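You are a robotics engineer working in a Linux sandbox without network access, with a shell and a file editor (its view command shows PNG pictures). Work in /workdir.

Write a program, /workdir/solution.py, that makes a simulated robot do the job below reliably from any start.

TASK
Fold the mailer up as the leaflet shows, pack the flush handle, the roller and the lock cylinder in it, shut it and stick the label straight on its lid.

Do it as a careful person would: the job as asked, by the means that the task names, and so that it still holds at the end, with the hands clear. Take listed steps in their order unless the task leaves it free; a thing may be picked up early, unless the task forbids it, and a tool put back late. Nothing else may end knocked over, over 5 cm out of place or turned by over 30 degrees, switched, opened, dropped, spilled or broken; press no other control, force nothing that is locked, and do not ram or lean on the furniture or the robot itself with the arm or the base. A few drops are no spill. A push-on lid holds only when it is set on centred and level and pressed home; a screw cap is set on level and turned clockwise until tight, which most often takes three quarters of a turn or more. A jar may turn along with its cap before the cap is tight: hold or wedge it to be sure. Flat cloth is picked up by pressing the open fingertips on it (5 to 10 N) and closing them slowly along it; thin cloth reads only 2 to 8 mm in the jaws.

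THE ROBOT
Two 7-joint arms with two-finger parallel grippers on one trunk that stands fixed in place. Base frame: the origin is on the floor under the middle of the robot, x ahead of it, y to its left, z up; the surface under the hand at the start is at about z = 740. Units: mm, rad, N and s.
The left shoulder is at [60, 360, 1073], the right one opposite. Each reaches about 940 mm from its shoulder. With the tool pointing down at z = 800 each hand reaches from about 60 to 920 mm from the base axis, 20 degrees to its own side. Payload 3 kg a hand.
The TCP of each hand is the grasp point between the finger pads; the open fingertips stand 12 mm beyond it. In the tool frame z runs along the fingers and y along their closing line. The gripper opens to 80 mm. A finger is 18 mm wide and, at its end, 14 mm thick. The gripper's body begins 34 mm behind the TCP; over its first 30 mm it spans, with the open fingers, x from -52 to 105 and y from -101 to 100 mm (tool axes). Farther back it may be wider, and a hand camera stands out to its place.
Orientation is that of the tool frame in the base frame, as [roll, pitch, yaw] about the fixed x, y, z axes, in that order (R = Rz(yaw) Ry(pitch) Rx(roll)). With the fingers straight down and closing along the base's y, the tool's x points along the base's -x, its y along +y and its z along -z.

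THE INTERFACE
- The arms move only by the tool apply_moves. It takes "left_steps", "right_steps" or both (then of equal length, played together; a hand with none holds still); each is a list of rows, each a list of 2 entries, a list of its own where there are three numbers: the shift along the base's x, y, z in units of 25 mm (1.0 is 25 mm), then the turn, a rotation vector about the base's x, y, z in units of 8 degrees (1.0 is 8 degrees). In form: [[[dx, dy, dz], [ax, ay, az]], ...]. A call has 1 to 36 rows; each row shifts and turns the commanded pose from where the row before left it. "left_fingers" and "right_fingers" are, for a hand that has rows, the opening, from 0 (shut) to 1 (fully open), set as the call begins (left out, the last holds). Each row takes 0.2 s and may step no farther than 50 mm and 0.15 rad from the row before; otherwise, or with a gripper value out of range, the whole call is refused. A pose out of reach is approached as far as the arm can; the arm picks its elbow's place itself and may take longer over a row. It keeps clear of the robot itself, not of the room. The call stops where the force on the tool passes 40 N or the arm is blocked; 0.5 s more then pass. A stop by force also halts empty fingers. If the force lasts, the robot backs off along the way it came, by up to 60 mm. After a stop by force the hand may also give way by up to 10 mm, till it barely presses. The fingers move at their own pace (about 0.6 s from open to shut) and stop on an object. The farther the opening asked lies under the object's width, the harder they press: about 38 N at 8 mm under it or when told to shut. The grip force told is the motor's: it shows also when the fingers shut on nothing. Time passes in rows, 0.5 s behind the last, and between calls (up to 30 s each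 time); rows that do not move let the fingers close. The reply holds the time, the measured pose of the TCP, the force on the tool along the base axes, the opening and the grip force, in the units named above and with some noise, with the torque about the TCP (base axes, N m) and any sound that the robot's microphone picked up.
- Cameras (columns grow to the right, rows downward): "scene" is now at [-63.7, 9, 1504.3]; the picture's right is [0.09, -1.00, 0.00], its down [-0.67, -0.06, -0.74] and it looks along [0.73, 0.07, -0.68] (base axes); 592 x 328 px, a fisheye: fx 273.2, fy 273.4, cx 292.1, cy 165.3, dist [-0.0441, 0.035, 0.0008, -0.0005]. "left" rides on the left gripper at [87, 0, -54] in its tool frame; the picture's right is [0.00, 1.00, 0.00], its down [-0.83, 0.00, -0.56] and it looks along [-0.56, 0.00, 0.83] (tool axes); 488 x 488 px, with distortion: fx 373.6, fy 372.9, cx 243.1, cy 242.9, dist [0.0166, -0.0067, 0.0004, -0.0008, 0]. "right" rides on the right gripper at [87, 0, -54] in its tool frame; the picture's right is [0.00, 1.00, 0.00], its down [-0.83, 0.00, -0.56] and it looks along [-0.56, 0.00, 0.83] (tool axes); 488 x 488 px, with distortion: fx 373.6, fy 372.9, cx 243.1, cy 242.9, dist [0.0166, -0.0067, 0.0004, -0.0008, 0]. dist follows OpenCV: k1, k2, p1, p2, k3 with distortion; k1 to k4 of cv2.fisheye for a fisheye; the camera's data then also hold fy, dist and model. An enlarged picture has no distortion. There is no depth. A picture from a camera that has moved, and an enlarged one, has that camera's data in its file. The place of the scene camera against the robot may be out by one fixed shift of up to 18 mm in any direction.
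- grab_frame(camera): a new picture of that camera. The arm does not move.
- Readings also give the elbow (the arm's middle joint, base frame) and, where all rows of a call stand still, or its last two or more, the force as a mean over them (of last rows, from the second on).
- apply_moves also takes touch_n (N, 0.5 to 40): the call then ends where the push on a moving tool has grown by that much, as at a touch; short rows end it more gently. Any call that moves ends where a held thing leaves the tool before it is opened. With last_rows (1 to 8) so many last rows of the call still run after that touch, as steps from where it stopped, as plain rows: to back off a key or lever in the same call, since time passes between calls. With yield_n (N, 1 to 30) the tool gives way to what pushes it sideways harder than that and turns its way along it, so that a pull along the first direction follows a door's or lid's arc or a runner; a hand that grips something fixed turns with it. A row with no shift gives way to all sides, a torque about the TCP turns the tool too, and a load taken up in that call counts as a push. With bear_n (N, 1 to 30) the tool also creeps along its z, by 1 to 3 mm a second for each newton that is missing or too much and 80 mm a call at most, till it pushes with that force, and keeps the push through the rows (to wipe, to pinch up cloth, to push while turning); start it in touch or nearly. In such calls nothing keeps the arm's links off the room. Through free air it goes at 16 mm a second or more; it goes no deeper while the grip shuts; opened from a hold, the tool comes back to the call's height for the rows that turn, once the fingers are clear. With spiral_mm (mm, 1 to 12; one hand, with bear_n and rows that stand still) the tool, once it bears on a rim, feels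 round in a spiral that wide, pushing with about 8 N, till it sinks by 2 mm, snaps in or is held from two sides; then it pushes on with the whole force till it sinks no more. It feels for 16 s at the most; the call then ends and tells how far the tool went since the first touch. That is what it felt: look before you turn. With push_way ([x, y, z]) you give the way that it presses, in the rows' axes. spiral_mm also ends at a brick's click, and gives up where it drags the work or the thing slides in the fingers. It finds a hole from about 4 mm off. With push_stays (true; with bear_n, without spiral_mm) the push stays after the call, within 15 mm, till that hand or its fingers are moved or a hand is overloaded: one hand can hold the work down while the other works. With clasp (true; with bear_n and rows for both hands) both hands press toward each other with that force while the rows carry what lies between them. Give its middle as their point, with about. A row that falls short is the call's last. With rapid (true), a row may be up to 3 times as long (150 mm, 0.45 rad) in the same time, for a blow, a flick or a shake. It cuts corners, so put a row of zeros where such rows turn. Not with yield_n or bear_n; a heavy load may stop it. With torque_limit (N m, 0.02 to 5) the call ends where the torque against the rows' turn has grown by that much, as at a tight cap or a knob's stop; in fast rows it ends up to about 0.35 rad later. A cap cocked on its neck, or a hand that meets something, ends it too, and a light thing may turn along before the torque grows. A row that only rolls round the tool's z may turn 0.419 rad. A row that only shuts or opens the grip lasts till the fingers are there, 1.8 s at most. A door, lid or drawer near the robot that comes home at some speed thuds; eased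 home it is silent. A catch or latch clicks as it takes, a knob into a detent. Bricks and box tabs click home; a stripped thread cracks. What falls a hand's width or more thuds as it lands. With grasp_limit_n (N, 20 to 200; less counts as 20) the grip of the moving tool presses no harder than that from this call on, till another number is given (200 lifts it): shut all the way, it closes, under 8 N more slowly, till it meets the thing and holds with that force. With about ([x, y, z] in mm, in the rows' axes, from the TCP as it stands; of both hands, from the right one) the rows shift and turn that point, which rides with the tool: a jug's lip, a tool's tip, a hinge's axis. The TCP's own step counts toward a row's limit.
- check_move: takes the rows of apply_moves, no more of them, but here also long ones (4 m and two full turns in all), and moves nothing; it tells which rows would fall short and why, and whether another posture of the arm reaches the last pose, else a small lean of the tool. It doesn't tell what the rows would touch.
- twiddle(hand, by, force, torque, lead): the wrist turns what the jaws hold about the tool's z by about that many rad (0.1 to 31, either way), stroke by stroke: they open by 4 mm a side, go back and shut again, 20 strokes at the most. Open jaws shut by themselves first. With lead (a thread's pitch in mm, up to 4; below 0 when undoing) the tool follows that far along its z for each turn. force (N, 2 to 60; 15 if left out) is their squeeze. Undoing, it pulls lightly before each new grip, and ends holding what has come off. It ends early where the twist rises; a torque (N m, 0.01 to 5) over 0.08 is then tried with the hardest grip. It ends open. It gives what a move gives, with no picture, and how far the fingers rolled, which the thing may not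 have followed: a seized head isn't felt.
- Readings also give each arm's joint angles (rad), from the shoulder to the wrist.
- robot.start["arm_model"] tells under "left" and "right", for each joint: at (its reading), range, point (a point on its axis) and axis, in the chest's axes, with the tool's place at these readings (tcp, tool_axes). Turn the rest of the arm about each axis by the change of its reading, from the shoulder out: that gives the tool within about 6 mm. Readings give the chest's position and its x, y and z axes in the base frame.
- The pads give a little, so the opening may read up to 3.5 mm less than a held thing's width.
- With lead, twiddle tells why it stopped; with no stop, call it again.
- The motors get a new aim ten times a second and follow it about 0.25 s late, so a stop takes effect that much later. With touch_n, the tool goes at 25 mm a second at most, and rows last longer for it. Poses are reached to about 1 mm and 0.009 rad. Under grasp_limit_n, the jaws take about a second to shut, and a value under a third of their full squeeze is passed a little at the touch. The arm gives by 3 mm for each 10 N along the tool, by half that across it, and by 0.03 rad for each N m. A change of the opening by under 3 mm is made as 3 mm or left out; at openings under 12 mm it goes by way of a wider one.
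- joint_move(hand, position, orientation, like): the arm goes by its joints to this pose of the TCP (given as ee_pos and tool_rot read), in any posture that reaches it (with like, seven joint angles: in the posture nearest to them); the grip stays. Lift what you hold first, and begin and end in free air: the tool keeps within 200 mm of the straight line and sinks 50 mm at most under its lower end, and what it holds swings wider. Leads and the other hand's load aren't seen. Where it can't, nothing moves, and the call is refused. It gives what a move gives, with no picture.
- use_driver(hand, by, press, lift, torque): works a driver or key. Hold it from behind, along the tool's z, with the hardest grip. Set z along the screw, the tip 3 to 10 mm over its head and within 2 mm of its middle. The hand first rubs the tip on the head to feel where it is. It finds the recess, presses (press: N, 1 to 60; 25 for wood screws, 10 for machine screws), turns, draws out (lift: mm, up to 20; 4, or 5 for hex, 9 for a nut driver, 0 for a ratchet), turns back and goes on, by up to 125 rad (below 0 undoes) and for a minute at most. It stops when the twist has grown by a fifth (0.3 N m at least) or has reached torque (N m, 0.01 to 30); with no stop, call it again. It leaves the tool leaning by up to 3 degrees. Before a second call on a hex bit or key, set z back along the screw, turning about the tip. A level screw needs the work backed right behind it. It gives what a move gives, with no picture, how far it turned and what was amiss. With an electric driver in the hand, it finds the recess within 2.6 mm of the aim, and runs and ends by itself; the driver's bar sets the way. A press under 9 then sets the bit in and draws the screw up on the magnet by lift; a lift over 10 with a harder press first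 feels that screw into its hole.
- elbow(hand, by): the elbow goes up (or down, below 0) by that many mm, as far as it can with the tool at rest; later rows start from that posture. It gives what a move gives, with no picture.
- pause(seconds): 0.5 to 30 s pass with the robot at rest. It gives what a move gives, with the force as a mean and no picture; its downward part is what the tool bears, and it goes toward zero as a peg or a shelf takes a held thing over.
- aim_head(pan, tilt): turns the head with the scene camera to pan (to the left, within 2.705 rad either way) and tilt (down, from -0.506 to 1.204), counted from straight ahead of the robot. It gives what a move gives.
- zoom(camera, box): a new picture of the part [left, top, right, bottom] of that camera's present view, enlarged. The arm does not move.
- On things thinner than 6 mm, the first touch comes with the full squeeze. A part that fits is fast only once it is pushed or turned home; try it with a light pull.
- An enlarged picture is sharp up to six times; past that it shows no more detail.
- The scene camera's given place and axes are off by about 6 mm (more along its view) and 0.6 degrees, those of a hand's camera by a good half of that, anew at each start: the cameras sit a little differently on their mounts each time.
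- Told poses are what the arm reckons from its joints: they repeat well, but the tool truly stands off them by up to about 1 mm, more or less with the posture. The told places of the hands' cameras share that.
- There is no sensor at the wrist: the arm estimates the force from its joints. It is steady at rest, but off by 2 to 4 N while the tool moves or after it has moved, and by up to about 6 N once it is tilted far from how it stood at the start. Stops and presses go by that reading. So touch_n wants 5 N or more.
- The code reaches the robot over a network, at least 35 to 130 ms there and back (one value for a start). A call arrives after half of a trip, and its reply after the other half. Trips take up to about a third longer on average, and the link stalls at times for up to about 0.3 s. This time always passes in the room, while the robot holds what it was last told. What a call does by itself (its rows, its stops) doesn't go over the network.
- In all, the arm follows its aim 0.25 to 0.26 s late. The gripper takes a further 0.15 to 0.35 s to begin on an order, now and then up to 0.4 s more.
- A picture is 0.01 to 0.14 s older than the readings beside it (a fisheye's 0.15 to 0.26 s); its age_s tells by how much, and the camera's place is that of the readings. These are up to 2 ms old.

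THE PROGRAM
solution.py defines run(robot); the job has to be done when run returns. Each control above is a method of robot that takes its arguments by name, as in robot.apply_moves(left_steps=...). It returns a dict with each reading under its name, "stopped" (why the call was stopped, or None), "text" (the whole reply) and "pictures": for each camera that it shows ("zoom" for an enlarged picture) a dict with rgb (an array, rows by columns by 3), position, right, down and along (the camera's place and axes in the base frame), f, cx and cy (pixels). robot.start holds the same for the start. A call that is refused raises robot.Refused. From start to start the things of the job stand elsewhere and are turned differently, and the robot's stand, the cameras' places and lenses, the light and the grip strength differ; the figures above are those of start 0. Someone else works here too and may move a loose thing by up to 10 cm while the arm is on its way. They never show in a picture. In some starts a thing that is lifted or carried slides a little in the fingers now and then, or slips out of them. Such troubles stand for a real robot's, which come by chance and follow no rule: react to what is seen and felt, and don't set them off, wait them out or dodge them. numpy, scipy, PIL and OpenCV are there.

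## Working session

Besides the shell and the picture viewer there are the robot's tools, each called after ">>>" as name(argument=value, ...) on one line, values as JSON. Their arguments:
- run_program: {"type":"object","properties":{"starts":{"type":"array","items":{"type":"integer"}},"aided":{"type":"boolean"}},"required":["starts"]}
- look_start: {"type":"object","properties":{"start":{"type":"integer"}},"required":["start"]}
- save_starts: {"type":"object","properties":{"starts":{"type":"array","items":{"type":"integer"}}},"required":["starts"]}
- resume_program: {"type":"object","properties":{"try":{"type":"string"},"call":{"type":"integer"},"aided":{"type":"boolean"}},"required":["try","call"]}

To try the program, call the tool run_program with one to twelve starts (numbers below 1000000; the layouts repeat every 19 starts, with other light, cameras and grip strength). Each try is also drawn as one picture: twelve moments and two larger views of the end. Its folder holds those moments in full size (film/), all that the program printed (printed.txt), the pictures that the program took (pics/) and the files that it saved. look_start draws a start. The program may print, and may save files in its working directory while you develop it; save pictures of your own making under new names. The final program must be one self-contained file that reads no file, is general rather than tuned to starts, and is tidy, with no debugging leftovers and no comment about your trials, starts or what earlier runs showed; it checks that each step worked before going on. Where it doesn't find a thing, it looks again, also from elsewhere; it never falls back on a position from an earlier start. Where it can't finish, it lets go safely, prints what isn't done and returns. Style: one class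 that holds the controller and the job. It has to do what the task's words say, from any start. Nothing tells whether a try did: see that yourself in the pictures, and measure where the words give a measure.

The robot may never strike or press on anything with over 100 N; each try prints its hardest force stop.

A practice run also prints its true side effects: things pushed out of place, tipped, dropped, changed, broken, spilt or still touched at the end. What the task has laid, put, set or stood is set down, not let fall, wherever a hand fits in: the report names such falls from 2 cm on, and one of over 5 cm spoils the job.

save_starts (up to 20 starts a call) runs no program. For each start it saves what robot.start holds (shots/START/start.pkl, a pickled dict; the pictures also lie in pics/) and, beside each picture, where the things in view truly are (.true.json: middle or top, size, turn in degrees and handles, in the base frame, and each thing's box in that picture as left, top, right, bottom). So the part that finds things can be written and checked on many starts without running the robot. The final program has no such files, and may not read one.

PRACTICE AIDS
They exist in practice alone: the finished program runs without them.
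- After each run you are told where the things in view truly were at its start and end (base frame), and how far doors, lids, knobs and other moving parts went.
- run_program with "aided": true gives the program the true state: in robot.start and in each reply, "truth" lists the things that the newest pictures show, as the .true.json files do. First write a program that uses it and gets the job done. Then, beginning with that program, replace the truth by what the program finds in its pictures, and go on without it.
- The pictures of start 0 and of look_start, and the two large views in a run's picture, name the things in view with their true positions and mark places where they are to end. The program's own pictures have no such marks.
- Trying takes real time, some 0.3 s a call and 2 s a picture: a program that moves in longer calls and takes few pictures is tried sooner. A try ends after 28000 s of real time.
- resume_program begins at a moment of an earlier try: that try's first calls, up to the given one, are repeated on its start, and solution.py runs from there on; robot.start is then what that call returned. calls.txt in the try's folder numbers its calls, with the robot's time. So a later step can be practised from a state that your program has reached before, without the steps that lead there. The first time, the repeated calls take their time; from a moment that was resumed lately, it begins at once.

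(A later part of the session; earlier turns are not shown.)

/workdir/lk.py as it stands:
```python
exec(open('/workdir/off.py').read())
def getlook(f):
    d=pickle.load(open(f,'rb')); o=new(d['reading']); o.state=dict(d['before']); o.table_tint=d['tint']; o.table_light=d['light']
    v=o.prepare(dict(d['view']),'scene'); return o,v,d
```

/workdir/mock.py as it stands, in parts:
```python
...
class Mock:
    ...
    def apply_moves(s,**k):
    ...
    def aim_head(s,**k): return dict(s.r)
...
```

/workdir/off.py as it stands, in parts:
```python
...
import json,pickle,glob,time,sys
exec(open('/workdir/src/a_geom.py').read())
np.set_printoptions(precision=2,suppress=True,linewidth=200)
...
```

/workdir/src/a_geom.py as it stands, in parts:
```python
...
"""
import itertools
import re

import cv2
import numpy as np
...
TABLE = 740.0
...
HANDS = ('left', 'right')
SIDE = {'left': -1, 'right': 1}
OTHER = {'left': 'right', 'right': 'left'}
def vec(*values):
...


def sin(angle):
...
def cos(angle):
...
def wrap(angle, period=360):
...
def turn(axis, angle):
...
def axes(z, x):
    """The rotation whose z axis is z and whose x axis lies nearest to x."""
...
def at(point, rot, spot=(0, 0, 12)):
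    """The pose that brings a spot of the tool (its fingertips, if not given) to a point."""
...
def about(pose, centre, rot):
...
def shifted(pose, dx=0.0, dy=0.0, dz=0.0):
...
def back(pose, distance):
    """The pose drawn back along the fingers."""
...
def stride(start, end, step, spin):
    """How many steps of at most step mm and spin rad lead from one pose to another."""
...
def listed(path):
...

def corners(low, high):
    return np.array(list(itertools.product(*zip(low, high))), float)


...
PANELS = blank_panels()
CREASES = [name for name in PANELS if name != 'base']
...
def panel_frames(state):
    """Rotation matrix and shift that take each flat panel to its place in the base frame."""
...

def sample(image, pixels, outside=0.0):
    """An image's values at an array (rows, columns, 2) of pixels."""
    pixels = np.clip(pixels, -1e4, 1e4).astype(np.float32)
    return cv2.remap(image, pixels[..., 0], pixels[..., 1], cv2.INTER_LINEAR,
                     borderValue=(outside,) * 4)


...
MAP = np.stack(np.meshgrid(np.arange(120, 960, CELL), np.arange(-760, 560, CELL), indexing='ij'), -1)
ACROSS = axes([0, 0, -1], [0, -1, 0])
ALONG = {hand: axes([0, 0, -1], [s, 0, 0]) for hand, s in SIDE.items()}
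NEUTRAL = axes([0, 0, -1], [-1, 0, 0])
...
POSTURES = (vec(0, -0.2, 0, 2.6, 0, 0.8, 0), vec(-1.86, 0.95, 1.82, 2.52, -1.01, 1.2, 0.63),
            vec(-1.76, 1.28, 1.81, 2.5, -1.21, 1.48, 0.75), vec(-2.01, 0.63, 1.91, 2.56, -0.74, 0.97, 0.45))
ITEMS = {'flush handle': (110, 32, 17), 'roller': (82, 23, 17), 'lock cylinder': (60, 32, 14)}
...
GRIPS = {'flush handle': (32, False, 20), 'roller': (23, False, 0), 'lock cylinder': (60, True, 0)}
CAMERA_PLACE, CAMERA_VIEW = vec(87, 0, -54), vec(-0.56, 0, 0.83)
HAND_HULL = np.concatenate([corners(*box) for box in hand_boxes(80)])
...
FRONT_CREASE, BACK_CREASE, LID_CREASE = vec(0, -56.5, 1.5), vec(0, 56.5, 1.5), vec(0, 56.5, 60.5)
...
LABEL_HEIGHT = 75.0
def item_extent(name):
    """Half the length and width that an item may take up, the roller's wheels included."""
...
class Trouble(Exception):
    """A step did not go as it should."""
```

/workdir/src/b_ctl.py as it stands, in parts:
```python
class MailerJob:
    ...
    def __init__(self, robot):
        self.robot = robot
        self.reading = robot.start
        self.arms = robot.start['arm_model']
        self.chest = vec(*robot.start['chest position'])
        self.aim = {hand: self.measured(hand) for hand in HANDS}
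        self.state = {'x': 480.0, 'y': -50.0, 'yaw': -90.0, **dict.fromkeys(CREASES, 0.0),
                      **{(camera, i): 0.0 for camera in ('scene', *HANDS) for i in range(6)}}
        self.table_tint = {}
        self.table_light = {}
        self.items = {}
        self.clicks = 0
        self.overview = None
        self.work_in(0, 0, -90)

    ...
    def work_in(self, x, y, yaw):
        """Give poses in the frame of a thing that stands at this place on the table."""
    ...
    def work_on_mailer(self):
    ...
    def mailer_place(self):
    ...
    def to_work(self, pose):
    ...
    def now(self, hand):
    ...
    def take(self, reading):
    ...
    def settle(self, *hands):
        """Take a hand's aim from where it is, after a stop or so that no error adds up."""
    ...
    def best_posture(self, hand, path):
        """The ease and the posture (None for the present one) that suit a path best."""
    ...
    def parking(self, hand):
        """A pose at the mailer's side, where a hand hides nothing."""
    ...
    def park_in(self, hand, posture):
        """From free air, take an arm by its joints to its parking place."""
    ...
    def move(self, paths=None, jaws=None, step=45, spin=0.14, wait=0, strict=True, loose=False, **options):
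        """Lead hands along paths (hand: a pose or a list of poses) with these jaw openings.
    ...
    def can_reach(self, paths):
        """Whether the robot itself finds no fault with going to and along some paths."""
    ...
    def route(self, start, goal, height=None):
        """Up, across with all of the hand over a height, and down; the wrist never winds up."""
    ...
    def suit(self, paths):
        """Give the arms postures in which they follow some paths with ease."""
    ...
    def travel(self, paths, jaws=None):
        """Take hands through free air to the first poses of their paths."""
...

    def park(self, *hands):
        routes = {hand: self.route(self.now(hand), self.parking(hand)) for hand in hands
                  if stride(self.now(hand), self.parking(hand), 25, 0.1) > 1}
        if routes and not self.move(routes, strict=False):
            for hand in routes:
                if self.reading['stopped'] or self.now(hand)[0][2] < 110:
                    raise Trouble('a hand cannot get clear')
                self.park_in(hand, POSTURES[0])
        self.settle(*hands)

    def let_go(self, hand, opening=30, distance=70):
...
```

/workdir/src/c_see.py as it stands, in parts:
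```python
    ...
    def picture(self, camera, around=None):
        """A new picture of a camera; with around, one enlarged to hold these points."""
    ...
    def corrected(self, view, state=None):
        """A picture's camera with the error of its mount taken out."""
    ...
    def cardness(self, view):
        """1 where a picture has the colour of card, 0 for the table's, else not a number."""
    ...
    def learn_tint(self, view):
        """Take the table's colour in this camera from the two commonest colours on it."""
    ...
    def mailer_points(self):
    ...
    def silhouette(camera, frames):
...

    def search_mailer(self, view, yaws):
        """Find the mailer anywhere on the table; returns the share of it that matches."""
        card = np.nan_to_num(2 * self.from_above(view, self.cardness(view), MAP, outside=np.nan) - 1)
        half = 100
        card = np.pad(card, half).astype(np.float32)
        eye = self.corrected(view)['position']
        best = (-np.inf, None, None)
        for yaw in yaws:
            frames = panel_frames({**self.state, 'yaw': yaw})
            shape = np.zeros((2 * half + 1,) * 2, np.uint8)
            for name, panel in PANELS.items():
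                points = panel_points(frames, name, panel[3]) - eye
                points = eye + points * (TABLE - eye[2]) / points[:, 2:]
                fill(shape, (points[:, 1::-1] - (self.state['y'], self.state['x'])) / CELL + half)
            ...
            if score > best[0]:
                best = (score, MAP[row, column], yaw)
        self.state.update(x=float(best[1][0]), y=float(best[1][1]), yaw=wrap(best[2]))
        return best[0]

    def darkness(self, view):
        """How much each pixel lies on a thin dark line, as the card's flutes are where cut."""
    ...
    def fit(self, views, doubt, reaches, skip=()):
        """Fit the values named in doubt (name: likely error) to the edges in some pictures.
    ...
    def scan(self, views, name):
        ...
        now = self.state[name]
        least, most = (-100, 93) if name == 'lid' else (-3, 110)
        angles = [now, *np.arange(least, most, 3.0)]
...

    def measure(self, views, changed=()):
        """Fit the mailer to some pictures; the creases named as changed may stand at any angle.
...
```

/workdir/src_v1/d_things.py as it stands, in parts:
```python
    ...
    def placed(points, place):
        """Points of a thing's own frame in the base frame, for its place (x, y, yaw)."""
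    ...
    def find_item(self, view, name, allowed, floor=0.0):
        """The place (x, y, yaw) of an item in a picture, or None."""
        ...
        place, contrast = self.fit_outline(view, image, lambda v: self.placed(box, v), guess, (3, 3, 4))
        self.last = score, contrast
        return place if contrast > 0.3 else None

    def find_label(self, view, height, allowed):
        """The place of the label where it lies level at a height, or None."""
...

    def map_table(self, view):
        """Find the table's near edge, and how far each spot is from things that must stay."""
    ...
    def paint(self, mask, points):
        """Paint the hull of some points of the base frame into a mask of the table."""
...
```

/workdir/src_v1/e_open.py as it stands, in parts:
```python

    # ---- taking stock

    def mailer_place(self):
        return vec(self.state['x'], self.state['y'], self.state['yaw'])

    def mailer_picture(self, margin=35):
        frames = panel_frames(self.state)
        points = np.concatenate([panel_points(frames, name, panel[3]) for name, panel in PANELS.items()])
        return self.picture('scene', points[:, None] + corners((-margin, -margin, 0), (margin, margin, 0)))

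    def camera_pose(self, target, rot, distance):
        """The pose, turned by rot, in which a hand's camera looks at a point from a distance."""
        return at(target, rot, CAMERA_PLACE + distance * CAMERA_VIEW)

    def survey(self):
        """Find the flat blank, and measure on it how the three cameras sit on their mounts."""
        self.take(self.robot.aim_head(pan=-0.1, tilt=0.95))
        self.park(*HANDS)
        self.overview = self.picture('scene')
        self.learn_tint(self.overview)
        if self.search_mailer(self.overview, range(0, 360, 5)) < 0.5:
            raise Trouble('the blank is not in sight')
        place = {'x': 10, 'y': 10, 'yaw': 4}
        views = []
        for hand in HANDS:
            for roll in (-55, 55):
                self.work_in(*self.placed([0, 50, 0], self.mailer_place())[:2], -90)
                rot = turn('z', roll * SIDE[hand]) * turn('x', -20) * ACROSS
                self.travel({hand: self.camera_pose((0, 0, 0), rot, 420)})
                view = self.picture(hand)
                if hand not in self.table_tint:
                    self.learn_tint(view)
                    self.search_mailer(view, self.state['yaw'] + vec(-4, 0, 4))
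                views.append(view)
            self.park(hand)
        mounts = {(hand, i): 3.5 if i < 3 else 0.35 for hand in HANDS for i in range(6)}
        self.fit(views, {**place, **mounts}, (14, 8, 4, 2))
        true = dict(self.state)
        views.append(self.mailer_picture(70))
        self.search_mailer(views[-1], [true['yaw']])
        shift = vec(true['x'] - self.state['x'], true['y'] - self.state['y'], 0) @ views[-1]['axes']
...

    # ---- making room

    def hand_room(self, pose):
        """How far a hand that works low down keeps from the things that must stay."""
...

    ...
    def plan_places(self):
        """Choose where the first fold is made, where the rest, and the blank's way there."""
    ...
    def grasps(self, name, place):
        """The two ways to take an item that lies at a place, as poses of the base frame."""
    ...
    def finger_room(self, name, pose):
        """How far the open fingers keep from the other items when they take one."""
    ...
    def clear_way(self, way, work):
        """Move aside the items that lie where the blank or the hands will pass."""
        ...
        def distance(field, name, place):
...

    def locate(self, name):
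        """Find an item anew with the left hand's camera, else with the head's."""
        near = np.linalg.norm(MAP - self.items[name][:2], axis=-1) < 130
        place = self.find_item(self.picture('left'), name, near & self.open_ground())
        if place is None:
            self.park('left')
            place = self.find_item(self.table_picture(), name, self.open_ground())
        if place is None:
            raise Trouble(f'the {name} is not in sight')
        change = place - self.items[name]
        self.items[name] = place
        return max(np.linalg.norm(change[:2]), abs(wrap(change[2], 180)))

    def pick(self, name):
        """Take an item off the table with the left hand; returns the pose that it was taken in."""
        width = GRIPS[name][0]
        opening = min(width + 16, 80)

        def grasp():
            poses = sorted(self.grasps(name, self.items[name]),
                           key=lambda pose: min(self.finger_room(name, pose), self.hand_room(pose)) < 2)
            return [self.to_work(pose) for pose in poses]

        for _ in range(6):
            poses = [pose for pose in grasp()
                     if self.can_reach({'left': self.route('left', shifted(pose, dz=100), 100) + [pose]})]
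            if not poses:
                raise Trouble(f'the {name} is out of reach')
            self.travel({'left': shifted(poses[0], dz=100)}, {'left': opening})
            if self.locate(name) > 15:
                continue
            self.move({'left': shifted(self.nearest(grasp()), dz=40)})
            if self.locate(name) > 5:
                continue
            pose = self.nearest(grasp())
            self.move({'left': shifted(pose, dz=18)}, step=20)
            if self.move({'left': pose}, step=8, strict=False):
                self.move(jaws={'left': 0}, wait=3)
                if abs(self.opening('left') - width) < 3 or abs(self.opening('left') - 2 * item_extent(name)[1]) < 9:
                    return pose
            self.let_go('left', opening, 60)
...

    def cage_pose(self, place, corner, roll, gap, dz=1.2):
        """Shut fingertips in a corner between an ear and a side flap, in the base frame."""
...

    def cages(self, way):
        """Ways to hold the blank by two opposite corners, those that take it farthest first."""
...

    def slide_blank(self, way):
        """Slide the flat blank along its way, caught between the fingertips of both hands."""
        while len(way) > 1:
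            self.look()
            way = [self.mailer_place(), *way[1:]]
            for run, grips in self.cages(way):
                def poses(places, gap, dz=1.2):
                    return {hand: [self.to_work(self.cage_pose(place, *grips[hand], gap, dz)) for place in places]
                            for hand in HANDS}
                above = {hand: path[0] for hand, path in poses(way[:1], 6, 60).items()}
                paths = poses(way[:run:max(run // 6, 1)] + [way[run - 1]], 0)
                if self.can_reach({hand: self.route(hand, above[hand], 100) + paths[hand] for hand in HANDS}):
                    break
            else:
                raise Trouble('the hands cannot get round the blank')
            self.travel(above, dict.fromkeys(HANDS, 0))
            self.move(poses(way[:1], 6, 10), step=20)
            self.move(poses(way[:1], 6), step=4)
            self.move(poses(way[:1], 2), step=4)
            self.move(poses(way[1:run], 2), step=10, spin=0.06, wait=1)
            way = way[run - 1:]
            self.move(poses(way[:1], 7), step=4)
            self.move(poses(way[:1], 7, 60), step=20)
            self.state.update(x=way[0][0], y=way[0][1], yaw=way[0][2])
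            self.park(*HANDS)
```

```bash
cd /workdir && python3 - <<'E'
s=open('src/c_see.py').read()
s=s.replace("least, most = (-100, 93) if name == 'lid' else (-3, 110)","least, most = {'lid': (-99, 93), 'right front ear': (-75, 110)}.get(name, (-3, 110))")
s=s.replace('''    def search_mailer(self, view, yaws):''','''    def learn_backdrop(self, view):
        """Note what looks like card or its cuts, but isn't, in an enlarged picture of the head's."""
        mailer = cv2.dilate(self.silhouette(self.corrected(view), panel_frames(self.state)), np.ones((15, 15)))
        lookalike = ((self.cardness(view) > 0.5) | (self.darkness(view) > 0.2)) & (mailer == 0)
        self.backdrop = cv2.dilate(np.uint8(lookalike), np.ones((3, 3))), homography(view)

    def mailer_picture(self, margin=35):
        view = self.picture('scene', self.mailer_points()[:, None] + corners((-margin, -margin, 0), (margin, margin, 0)))
        if self.backdrop:
            mask, to_pixels = self.backdrop
            view['hidden'] |= cv2.warpPerspective(mask, homography(view) @ np.linalg.inv(to_pixels),
                                                  view['hidden'].shape[::-1]) > 0
        return view

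    def search_mailer(self, view, yaws):''')
open('src/c_see.py','w').write(s)
s=open('src/a_geom.py').read()
s=s.replace('''def sample(image''','''def homography(view):
    """The matrix that takes a direction to its pixel in a picture without distortion."""
    return np.array([[view['f'], 0, view['cx']], [0, view['f'], view['cy']], [0, 0, 1]]) @ view['axes'].T


def sample(image''')
s=s.replace('''def corners(low, high):''','''def apart(place, other):
    """How far, at most, the mailer's corners are from where they would be at another place."""
    return np.linalg.norm(place[:2] - other[:2]) + 2 * abs(wrap(place[2] - other[2]))


def corners(low, high):''')
s=s.replace("import itertools\nimport re\n","import itertools\nimport re\nfrom functools import partial\n")
s=s.replace('''CAMERA_PLACE,''','''# in the tray: the fingertips' place, the hand's turn, the opening that lets go, a last shift
BERTHS = {'flush handle': ((-53, 10, 27), turn('x', 13) * ALONG['left'], 38, 0),
          'roller': ((60, 0, 19), ACROSS, 34, 9),
          'lock cylinder': ((-20, -25, 19), ACROSS, 68, 0)}
# a flap's length, where along it it is pushed, how far it is bent, the jaws' opening,
# how far the hand tilts at the end and how far it leans from the start
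FLAPS = {'inner': (55.8, 0, 172, 20, 0, 0), 'back ear': (51.2, 76, 143, 40, 15, 22)}
CAMERA_PLACE,''')
open('src/a_geom.py','w').write(s)
s=open('src/b_ctl.py').read()
s=s.replace('''        self.clicks = 0
        self.overview = None
''','''        self.overview = self.backdrop = self.label = self.work = self.taken = None
        self.locked = set()
        self.clicks = 0
''')
s=s.replace('''    def park(self, *hands):
        routes = {hand: self.route(self.now(hand), self.parking(hand)) for hand in hands
                  if stride(self.now(hand), self.parking(hand), 25, 0.1) > 1}''','''    def parked(self, hand):
        return stride(self.now(hand), self.parking(hand), 40, 0.1) == 1

    def park(self, *hands):
        routes = {hand: self.route(self.now(hand), self.parking(hand)) for hand in hands if not self.parked(hand)}''')
s=s.replace('''                self.park_in(hand, POSTURES[0])
        self.settle(*hands)''','''                self.park_in(hand, POSTURES[0])
        self.settle(*routes)''')
open('src/b_ctl.py','w').write(s)

s=open('src/e_open.py').read()
a=s.index('    # ---- making room')
head='''
    # ---- taking stock

    def view_from(self, hand, target, rot, distance):
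        """A picture by a hand's camera that looks at a point from a distance."""
        self.travel({hand: at(target, rot, CAMERA_PLACE + distance * CAMERA_VIEW)})
        return self.picture(hand)

    def survey(self):
        """Find the flat blank, and measure on it how the three cameras sit on their mounts."""
        mounts = {(hand, i): 3.5 if i < 3 else 0.35 for hand in HANDS for i in range(6)}
        head = {('scene', i): 20 if i < 3 else 0.8 for i in range(6)}
        place = {'x': 10, 'y': 10, 'yaw': 4}
        self.state.update(dict.fromkeys([*mounts, *head], 0.0))
        self.take(self.robot.aim_head(pan=-0.1, tilt=0.95))
        self.park(*HANDS)
        self.overview = self.picture('scene')
        self.learn_tint(self.overview)
        found = self.search_mailer(self.overview, range(0, 360, 5))
        views = []
        for hand in HANDS:
            for roll in (-55, 55):
                self.work_in(*self.placed([0, 50, 0], self.mailer_place())[:2], -90)
                views.append(self.view_from(hand, (0, 0, 0), turn('z', roll * SIDE[hand]) * turn('x', -20) * ACROSS, 420))
                if roll < 0:
                    self.learn_tint(views[-1])
                    found = self.search_mailer(views[-1], self.state['yaw'] + (vec(-4, 0, 4) if found else np.arange(0, 360, 5)))
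            self.park(hand)
        self.fit(views, {**place, **mounts}, (14, 8, 4, 2))
        true = dict(self.state)
        views.append(self.mailer_picture(70))
        self.search_mailer(views[-1], [true['yaw']])
        shift = vec(true['x'] - self.state['x'], true['y'] - self.state['y'], 0) @ views[-1]['axes']
        self.state = {**true, **{('scene', i): shift[i] for i in range(3)}}
        self.fit(views[-1:], head, (14, 8, 4))
        self.fit(views, {**place, **mounts, **head}, (3, 2, 2))
        if min(self.fit([view], {'x': 0.1}, (3,)) for view in views) < 0.6:
            raise Trouble('the pictures do not agree on the blank')
        self.learn_backdrop(self.table_picture())

    def look(self, changed=(), more=()):
        """Measure where the mailer is and how it is folded, with more pictures if there are any."""
        before = dict(self.state)
        if self.measure([self.mailer_picture(), *more], changed) < 0.62:
            self.search_mailer(self.mailer_picture(160), before['yaw'] + np.arange(-45, 46, 3))
            self.state.update({name: before[name] for name in CREASES})
            if self.measure([self.mailer_picture(), *more], changed) < 0.45:
                self.state = before
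                raise Trouble('the mailer does not look as it should')
        self.work_on_mailer()

    def unmoved(self):
        """Whether a new picture shows the mailer where it was."""
        before, place = dict(self.state), self.mailer_place()
        share = self.fit([self.mailer_picture()], {'x': 5, 'y': 5, 'yaw': 2}, (10, 5, 3))
        drift = apart(self.mailer_place(), place)
        self.state = before
        return share > 0.55 and drift < 5

    def approach(self, paths, jaws=None):
        """Travel to the mailer; unless another hand holds it, see that it is still there."""
        self.travel(paths, jaws)
        if all(hand in paths or self.parked(hand) for hand in HANDS) and not self.unmoved():
            place = self.mailer_place()
            self.park(*paths)
            self.look()
            if apart(self.mailer_place(), place) > 15:
                raise Trouble('the mailer has been moved')
            self.travel(paths)

    def table_picture(self):
        return self.picture('scene', corners((220, -620, TABLE), (840, 440, TABLE)))

    def seek(self, name, find, hand):
        """Look for a thing with the head's camera, then with a hand's from several places."""
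        self.park(*HANDS)
        place = find(self.table_picture())
        for x, y in ((450, 320), (680, 320), (500, 0)):
            if place is None:
                point, rot = self.to_work((vec(x, -SIDE[hand] * y, TABLE), turn('y', 20) * NEUTRAL))
                place = find(self.view_from(hand, point, rot, 420))
                self.park(hand)
        if place is None:
            raise Trouble(f'the {name} is not in sight')
        return place

    def seek_label(self):
        self.label = self.seek('label', partial(self.find_label, height=LABEL_HEIGHT), 'right')

    def seek_item(self, name):
        self.items[name] = self.seek(name, partial(self.find_item, name=name, allowed=self.open_ground()), 'left')

    def find_things(self):
        """Find the label and the items, and map the free part of the table."""
        self.seek_label()
        self.overview = self.picture('scene')
        self.map_table(self.overview)
        for name in ITEMS:
            self.seek_item(name)
        self.map_table(self.overview)

    def open_ground(self):
        """The spots where an item may lie: on the table or in small gaps of its free part."""
        ground = np.uint8(self.room > -22) & (MAP[..., 0] > self.edge)
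        feeder = np.zeros(ground.shape, np.uint8)
        self.paint(feeder, self.placed(corners((-70, -55, 0), (70, 110, 0)), self.label))
        return ground & (1 - feeder)

'''
s=head+s[a:]
s=s.replace('''    def hand_room(self, pose):''','''    def make_room(self):
        """Clear the blank's way, and turn it so that its lid points away from the robot."""
        self.find_things()
        way, self.work = self.plan_places()
        self.clear_way(way, self.work)
        self.slide_blank(way)
        if apart(self.mailer_place(), way[-1]) > 20:
            raise Trouble('the blank did not get to its place')

    def hand_room(self, pose):''')
a=s.index('    def locate'); b=s.index('    def cage_pose')
s=s[:a]+'''    def locate(self, name):
        """Find an item anew with the left hand's camera; returns how far off it was."""
        before = self.items[name]
        near = np.linalg.norm(MAP - before[:2], axis=-1) < 130
        place = self.find_item(self.picture('left'), name, near & self.open_ground())
        if place is None:
            self.seek_item(name)
            return np.inf
        self.items[name] = place
        return max(np.linalg.norm((place - before)[:2]), abs(wrap((place - before)[2], 180)))

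    def pick(self, name, onward):
        """Take an item off the table with the left hand, which then is to go on along a path."""
        width = GRIPS[name][0]
        opening = min(width + 16, 80)

        def path(pose):
            return [shifted(pose, dz=100), pose, *onward(pose)]

        def nearest():
            return min(map(self.to_work, self.grasps(name, self.items[name])),
                       key=lambda pose: (pose[1] * self.now('left')[1].inv()).magnitude())

        for _ in range(6):
            grasp = max(self.grasps(name, self.items[name]), key=lambda pose: (
                min(self.finger_room(name, pose), self.hand_room(pose), 2)
                + 10 * min(self.best_posture('left', path(self.to_work(pose)))[0], 0.6)))
            self.travel({'left': path(self.to_work(grasp))}, {'left': opening})
            if self.locate(name) > 15:
                continue
            self.move({'left': shifted(nearest(), dz=40)})
            if self.locate(name) > 5:
                continue
            pose = nearest()
            self.move({'left': shifted(pose, dz=18)}, step=20)
            if self.move({'left': pose}, step=8, strict=False):
                self.move(jaws={'left': 0}, wait=3)
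                if abs(self.opening('left') - width) < 3 or abs(self.opening('left') - 2 * item_extent(name)[1]) < 9:
                    self.taken = pose
                    return self.carry([shifted(pose, dz=30)], 15)
            self.let_go('left', opening, 60)
        raise Trouble(f'the {name} could not be taken')

    def carry(self, path, step=25):
        self.move({'left': path}, step=step, spin=0.1)
        if self.opening('left') < 10:
            raise Trouble('the item slipped out of the fingers')

    def set_down(self, pose):
        """Lower the item in hand until it is there or touches something."""
        self.move({'left': pose}, step=8, strict=False, touch_n=12)
        if self.now('left')[0][2] > pose[0][2] + 22:
            raise Trouble('something is in the way of the item')
        self.taken = None

    def set_aside(self, name, spot):
        def onward(pose):
            goals = [goal for goal in self.grasps(name, spot)
                     if min(self.finger_room(name, goal), self.hand_room(goal)) > 2] or self.grasps(name, spot)
            goal = self.to_work(goals[0])
            return self.route(shifted(pose, dz=30), shifted(goal, dz=30), 30)

        self.pick(name, onward)
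        path = onward(self.taken)
        self.carry(path)
        self.set_down(shifted(path[-1], dz=-29))
        self.items[name] = spot
        self.let_go('left', min(GRIPS[name][0] + 16, 80), 95)
        self.locate(name)

'''+s[b:]
a=s.index('    def slide_blank')
s=s[:a]+'''    def slide_blank(self, way):
        """Slide the flat blank along its way, caught between the fingertips of both hands."""
        def poses(places, gap, dz=1.2):
            return {hand: [self.to_work(self.cage_pose(place, *grips[hand], gap, dz)) for place in places]
                    for hand in HANDS}

        self.park(*HANDS)
        self.look()
        while len(way) > 1:
            if apart(self.mailer_place(), way[0]) > 25:
                raise Trouble('the blank is off its way')
            way = [self.mailer_place(), *way[1:]]
            for run, grips in self.cages(way):
                paths = {hand: poses(way[:1], 6, 60)[hand] + poses(way[:run:run // 6 + 1] + [way[run - 1]], 0)[hand]
                         for hand in HANDS}
                if min(self.best_posture(hand, paths[hand])[0] for hand in HANDS) > 0.5:
                    self.suit(paths)
                    if self.can_reach(paths):
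                        break
            else:
                raise Trouble('the hands cannot get round the blank')
            self.approach(paths, dict.fromkeys(HANDS, 0))
            self.move(poses([self.mailer_place()], 6, 10), step=20)
            self.move(poses([self.mailer_place()], 6), step=4)
            self.move(poses([self.mailer_place()], 2), step=4)
            self.move(poses(way[1:run], 2), step=10, spin=0.06, wait=1)
            way = way[run - 1:]
            self.move(poses(way[:1], 7), step=4)
            self.move(poses(way[:1], 7, 60), step=20)
            self.state.update(x=way[0][0], y=way[0][1], yaw=wrap(way[0][2]))
            self.park(*HANDS)
            self.look()
'''
open('src/e_open.py','w').write(s)
s=open('src/c_see.py').read()
s=s.replace('''"""Find the mailer anywhere on the table; returns the share of it that matches."""''','''"""Find the mailer anywhere on the table; returns whether it was found."""''')
s=s.replace('''        self.state.update(x=float(best[1][0]), y=float(best[1][1]), yaw=wrap(best[2]))
        return best[0]''','''        if best[0] > 0.3:
            self.state.update(x=float(best[1][0]), y=float(best[1][1]), yaw=wrap(best[2]))
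        return best[0] > 0.5''')
open('src/c_see.py','w').write(s)
s=open('src/d_things.py').read()
s=s.replace("        self.last = score, contrast\n","")
s=s.replace("def find_label(self, view, height, allowed):","def find_label(self, view, height, allowed=ANYWHERE):")
open('src/d_things.py','w').write(s)
s=open('src/a_geom.py').read()
s=s.replace("ACROSS = axes","ANYWHERE = np.ones(MAP.shape[:2], bool)\nACROSS = axes")
open('src/a_geom.py','w').write(s)
E
cat > src/f_fold.py <<'E'

    # ---- folding the tray

    def pinch(self, hand, path, opening=36, distance=70):
        """Come at a panel along the fingers and shut them on it, at the first pose of a path."""
        path = listed(path)
        self.approach({hand: [back(path[0], distance), *path]}, {hand: opening})
        self.move({hand: path[0]}, step=20)
        self.move(jaws={hand: 0}, wait=2)
        self.check_grip(hand)

    def check_grip(self, *hands):
        if not all(0.8 < self.opening(hand) < 9 for hand in hands):
            raise Trouble('the card is not in the fingers')

    def overbend(self, hand, there, home, hold, opening=36, distance=70):
        """Pinch a panel, bend it too far, hold it so for some rows, and lead it to where it rests."""
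        self.pinch(hand, there + home, opening, distance)
        self.move({hand: there[1:]}, wait=hold)
        self.check_grip(hand)
        self.move({hand: home}, wait=1)
        self.let_go(hand, 28, distance)

    def raise_flap(self, hand, name):
        """Bend up one of two opposite flaps.

        The back of a finger presses on the flap's edge and lifts it by friction, while the other
        hand stems against the push: at the other flap's edge, or holding it if it stands already.
        """
        length, y, top, opening, last_tilt, lean = FLAPS[name]
        crease, other = PANELS[f'right {name}'][1][0], OTHER[hand]
        lean_rot = turn('x', -lean) * ACROSS
        flat = self.state[f'{other} {name}'] < 45

        def finger(side, x, z, tilt=0):
            s = SIDE[side]
            return at((s * x, y, z + 4), turn('y', s * tilt) * lean_rot,
                      (-5 * np.sign(lean), s * (opening / 2 + 14), 8))

        def overlap(angle):
            return np.interp(angle, (0, 20, 33, 45, 60, 90), (4.2, 3.9, 3.4, 2.3, 1.5, 1))

        def arc(angle):
            if angle < 90:
                below = np.interp(angle, (0, 20, 33, 45, 60), (-0.7, 0, 3, 8, 11))
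                return finger(hand, crease + length * cos(angle) + 1.5 * sin(angle) - overlap(angle),
                              length * sin(angle) - below)
            return finger(hand, crease + (length - 12) * cos(angle) + 1.5 * sin(angle) - 1,
                          1.5 + (length - 12) * sin(angle) - 1.5 * cos(angle), min(angle - 90, last_tilt))

        def brace(by):
            if flat:
                return finger(other, crease + length - by, 0.7)
            return at((SIDE[other] * (crease - by), y + 2, 14), lean_rot)

        start = min(self.state[f'{hand} {name}'], 75) * (self.state[f'{hand} {name}'] > 4)
        near = shifted(arc(start), SIDE[hand] * 11)
        paths = {hand: [shifted(near, dz=11), near, arc(45), arc(top)],
                 other: [shifted(brace(-8), dz=11) if flat else back(brace(0), 60), brace(0)]}
        self.approach(paths, {hand: opening, other: opening if flat else 36})
        self.move({hand: near, other: brace(-7 * flat)}, step=3 if flat else 12)
        if not flat:
            self.move(jaws={other: 0}, wait=2)
            self.check_grip(other)
        for angles, step, wait in (((0,), 3, 1), ((10, 20), 2.5, 0), ((26, 33, 39, 45, 52, 60, 75, 90), 4, 0),
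                                   (np.linspace(90, top, 8)[1:], 8, 50), (np.linspace(top, 100, 5)[1:], 12, 0)):
            angles = np.maximum(angles, start)
            self.move({hand: [arc(angle) for angle in angles], other: [brace(overlap(angle)) for angle in angles]},
                      step=step, wait=wait)
        self.state.update({f'{hand} {name}': 88, **({f'{hand} top': 6} if name == 'inner' else {})})
        self.move({hand: [finger(hand, crease + 12, length), finger(hand, crease + 20, 100)]}, step=12)
        self.let_go(other, max(opening, 24), 70)

    def rock_forward(self):
        """Carry the blank to its place by the inner walls, and press it down on its front wall.

        It is stood on that wall's edge, so that the push goes through the fingers and doesn't
        twist it in them. As it rises it is moved away from the trunk, which would cramp the wrists.
        """
        start, bent = self.mailer_place(), max(self.state['front'], 0)
        work = vec(*self.work[:2], start[2] + wrap(self.work[2] - start[2]))

        def grips(tilt=0.0, slope=0.0, lift=0.0, place=work):
            share = np.interp(tilt, (20, 70), (0, 1))
            shift = (share * np.clip(work[1], -40, 40), share * max(510 - work[0], 0) - 59 * (1 - cos(slope)),
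                     59 * sin(slope) - 1.5 * (1 - cos(slope)) + lift)
            poses = [shifted(about((vec(s * 175.5, 25, 42), turn('x', -52) * ACROSS), FRONT_CREASE, turn('x', tilt)), *shift)
                     for s in SIDE.values()]
            return [self.to_work((self.placed(position, place), turn('z', place[2]) * rot)) for position, rot in poses]

        def paths(pairs):
            return dict(zip(HANDS, map(list, zip(*pairs))))

        carry = [grips(lift=4, place=place) for place in np.linspace(start, work, 5)]
        rise = [grips(tilt, max(tilt - bent, 0), 4) for tilt in np.linspace(0, 72, 10)[1:]]
        press = [grips(*angles, -0.5) for angles in np.linspace((72, 72 - bent), (85, 0), 13)]
        home = [grips(tilt, 0, -min(0.5, tilt / 40)) for tilt in np.linspace(85, 0, 18)[1:]]
        above = [back(pose, 45) for pose in grips(place=start)]
        self.approach(paths([above, *carry, *rise, *press, *home]), dict.fromkeys(HANDS, 36))
        self.move(paths([grips(place=start)]), step=20)
        self.move(jaws=dict.fromkeys(HANDS, 0), wait=2)
        self.check_grip(*HANDS)
        self.move(paths(carry), step=20, spin=0.05)
        self.state.update(x=work[0], y=work[1], yaw=wrap(work[2]))
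        self.move(paths(rise), step=25)
        self.move(paths(press), step=6, wait=50)
        self.state['front'] = 47
        self.move(paths(home), step=15, wait=1)
        self.move(jaws=dict.fromkeys(HANDS, 30), wait=2, loose=True)
        self.move(paths([grips(lift=70)]), step=20)

    def bend_front_wall(self):
        """Pinch the front wall by its top edge and bend it inward as far as the hand can go.

        The hand leans toward the trunk at first, which the arm from the far side does best.
        """
        hand = 'left' if self.state['y'] < 0 else 'right'
        x = -SIDE[hand] * np.clip(100 - abs(self.state['y']), 30, 70)

        def pose(angle):
            up = vec(0, -cos(angle), sin(angle))
            return at(FRONT_CREASE + (x, 0, 0) + 40.5 * up, axes(-up, (SIDE[hand], 0, 0)))

        self.overbend(hand, [pose(angle) for angle in np.linspace(max(self.state['front'], 55), 126, 12)],
                      [pose(angle) for angle in np.linspace(126, 76, 8)[1:]], 120, distance=35)
        self.state['front'] = 74

    def hold_handle(self, hand):
        """Hold the blank by an inner wall, in a posture that also suits rolling that side up."""
        s = SIDE[hand]
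        self.pinch(hand, [about((vec(s * 175.5, 0, 42), ACROSS), (s * 175.2, 0, 2), turn('y', s * 12)),
                          (vec(s * 150, -8, 50), turn('y', s * 38) * ACROSS), (vec(s * 104, -8, 36), ACROSS)], 44, 60)
        self.state[f'{hand} inner'] = 72

    def hold_front(self, hand, x=68, z=50, lean=30):
        self.pinch(hand, (vec(SIDE[hand] * x, -57.5, z), turn('y', SIDE[hand] * lean) * ALONG[hand]), 30, 60)

    @staticmethod
    def on_ear(hand, end, wall, ear, height, out, slant, dz=0.0):
        """A pinch on an ear (end -1: front, 1: back) while its wall and it stand at these angles."""
        s = SIDE[hand]
        up, inward = vec(0, end * cos(wall), sin(wall)), vec(0, -end * sin(wall), cos(wall))
        along = cos(ear) * vec(s, 0, 0) + sin(ear) * inward
        return (vec(s * 104.8, end * 56.5, 1.5 + dz) + height * up + out * along,
                axes(-cos(slant) * up - sin(slant) * along, cos(slant) * along - sin(slant) * up))

    def crank_front_wall(self):
        """Turn the right front ear outward, and use it as a crank to overbend the front wall."""
        start = self.state['front'], self.state['right front ear']

        def pose(wall, ear):
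            return self.on_ear('right', -1, wall, ear, 44, 34, 23, -1.0 * (wall > start[0] + 5))

        way = [(82, -10), (87, -25), (90, -45), (92, -65), (96, -80), *((wall, -96) for wall in np.linspace(105, 145, 8))]
        self.overbend('right', [pose(*angles) for angles in [start] + way],
                      [pose(*angles) for angles in way[-2:0:-1] + [(85, 0), (85, 20), (85, 0)]], 80)
        self.state.update({'front': 84, 'right front ear': 0})

    def fold_front_ear(self, hand):
        s, wall = SIDE[hand], self.state['front']
        up, inward = vec(0, -cos(wall), sin(wall)), vec(0, sin(wall), cos(wall))

        def pose(angle):
            along = cos(angle) * vec(s, 0, 0) + sin(angle) * inward
            return at(FRONT_CREASE + (s * 104.8, 0, 0) + 39 * along + 27 * up, axes(-up, -along))

        self.overbend(hand, [pose(angle) for angle in np.linspace(self.state[f'{hand} front ear'], 138, 20)],
                      [pose(angle) for angle in np.linspace(138, 80, 9)[1:]], 60, distance=75)
        self.state[f'{hand} front ear'] = 80

    def stand_front_wall(self):
        self.hold_handle('left')
        if self.state['front'] < 80 and self.state['right front ear'] < 30:
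            self.crank_front_wall()
            self.park('right')
            self.look(('front', 'right front ear'))
            if self.state['front'] < 79:
                raise Trouble('the front wall does not stand upright')
        self.fold_front_ear('right')
        self.let_go('left', 44, 60)

    def fold_left_ear(self):
        self.hold_handle('right')
        self.fold_front_ear('left')
        self.let_go('right', 44, 60)

    def raise_back_wall(self):
        """Lift the back wall by its left ear, in two grips; the left hand then holds it upright."""
        def first(wall):
            return self.on_ear('left', 1, wall, self.state['left back ear'], 27, 38, 44, -min(1.5, wall / 13))

        def second(share):
            wall, ear = (self.state[name] + (goal - self.state[name]) * share
                         for name, goal in (('back', 90), ('left back ear', 68)))
            return self.on_ear('left', 1, wall, ear, 35, 43, 10, -5 * min(1, 3 * share))

        if self.state['back'] < 18:
            self.overbend('left', [first(wall) for wall in np.linspace(max(self.state['back'], 0), 58, 9)],
                          [first(wall) for wall in np.linspace(58, 33, 5)[1:]], 40)
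            self.state['back'] = 26
            self.park('left')
            self.look(('back',))
        path = [second(share) for share in np.linspace(0, 1, 9)]
        self.pinch('left', path, 36, 60)
        self.move({'left': path[1:]}, wait=2)
        self.check_grip('left')
        self.state.update({'back': 90, 'left back ear': 68})

    def lift_outer_wall(self, hand):
        """With the inner wall in hand, bend the outer wall up so that a finger fits under it."""
        s = SIDE[hand]

        def pose(wall, handle, pull=0.0):
            x = 108.3 + 59 * cos(wall) + 6.9 * cos(wall + 6) + 40.5 * cos(handle) - pull
            z = 1.5 + 59 * sin(wall) + 6.9 * sin(wall + 6) + 40.5 * sin(handle)
            return vec(s * x, 0, z), turn('y', s * (90 - handle)) * ACROSS

        self.move({hand: [pose(wall, 78 + 0.48 * wall, min(2, wall / 7.5))
                          for wall in np.linspace(0, 50, 9)[1:]]}, wait=20)
        self.check_grip(hand)
        self.move({hand: [pose(wall, 102) for wall in np.linspace(50, 27, 4)[1:]]})
        self.let_go(hand, 50, 60)
        self.state[f'{hand} outer'] = 25

    def roll_side(self, hand):
        """Push the outer wall upright and squeeze the inner one down over the ears till it clicks."""
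        s = SIDE[hand]

        def pose(x, z, tilt, opening):
            return at((s * x, -8, z), turn('y', s * tilt) * ACROSS, (0, -s * opening / 2, 12))

        def under(wall):
            if wall < 52:
                return pose(103.7 + 66 * cos(wall), 66 * sin(wall) - 7.6, 38, 80)
            radius = 56 - (wall - 52) / 7.6
            return pose(108.3 + radius * cos(wall) + 1.5 * sin(wall), 1.5 + radius * sin(wall) - 1.5 * cos(wall), 38, 80)

        start = pose(182, 11, 38, 80)
        above = back(shifted(start, dz=10), 70)
        if self.parked(hand):
            self.travel({hand: [above, start, pose(110, 24, 0, 12)]}, {hand: 80})
        self.move({hand: above}, {hand: 80})
        self.move({hand: [back(shifted(start, dz=5), 20), start]}, step=15)
        self.move({hand: [under(wall) for wall in np.linspace(27, 90, 12)]}, step=8)
        self.move({hand: pose(110.8, 52, 38, 44)}, {hand: 44}, step=6, wait=2, loose=True)
        self.move({hand: [pose(110.8, 52, 15, 44), pose(110.8, 46, 0, 44)]}, step=6, spin=0.08, loose=True)
        self.clicks = 0
        for opening, z in ((37, 38), (30, 31), (23, 27), (17, 25), (12, 24)):
            self.move({hand: pose(110.3, z, 0, opening)}, {hand: opening}, wait=2, strict=False, loose=True)
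        for push, opening in ((20, 12), *((20, 0), (26, 10), (30, 0), (30, 13)) * 3):
            if self.clicks < 2:
                self.take(self.robot.apply_moves(**{hand + '_steps': [[[0] * 3] * 2] * 10, hand + '_fingers': opening / 80},
                                                 bear_n=push, push_stays=True))
        self.settle(hand)
        self.move({hand: shifted(self.now(hand), dz=8)}, {hand: 24}, wait=2, strict=False)
        self.move({hand: shifted(self.now(hand), dz=65)}, step=20, strict=False)
        self.settle(hand)
        self.state.update({f'{hand} {name}': 90 for name in ('outer', 'top', 'inner')})
        if not self.clicks:
            raise Trouble(f'the {hand} wall did not click home')
        self.locked.add(hand)
        self.state.update({f'{hand} front ear': 90, f'{hand} back ear': 90, 'front': 89, 'back': 89})

    def fold_right_side(self):
        if 'right' in self.locked:
            return
        flat = self.state['right outer'] < 15
        (self.hold_handle if flat else self.hold_front)('right')
        self.raise_back_wall()
        if flat:
            self.lift_outer_wall('right')
        else:
            self.let_go('right', 24)
            self.park('right')
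        self.roll_side('right')
        self.let_go('left', 30, 60)
        self.state['left back ear'] = 80

    def fold_left_side(self):
        if 'left' in self.locked:
            return
        self.hold_front('right')
        if self.state['left outer'] < 15:
            self.hold_handle('left')
            self.lift_outer_wall('left')
        self.roll_side('left')
        self.let_go('right', 24)
        self.move({'left': (vec(-160, -8, 150), turn('y', -20) * ACROSS)})
E
```

```text
(no output)
```

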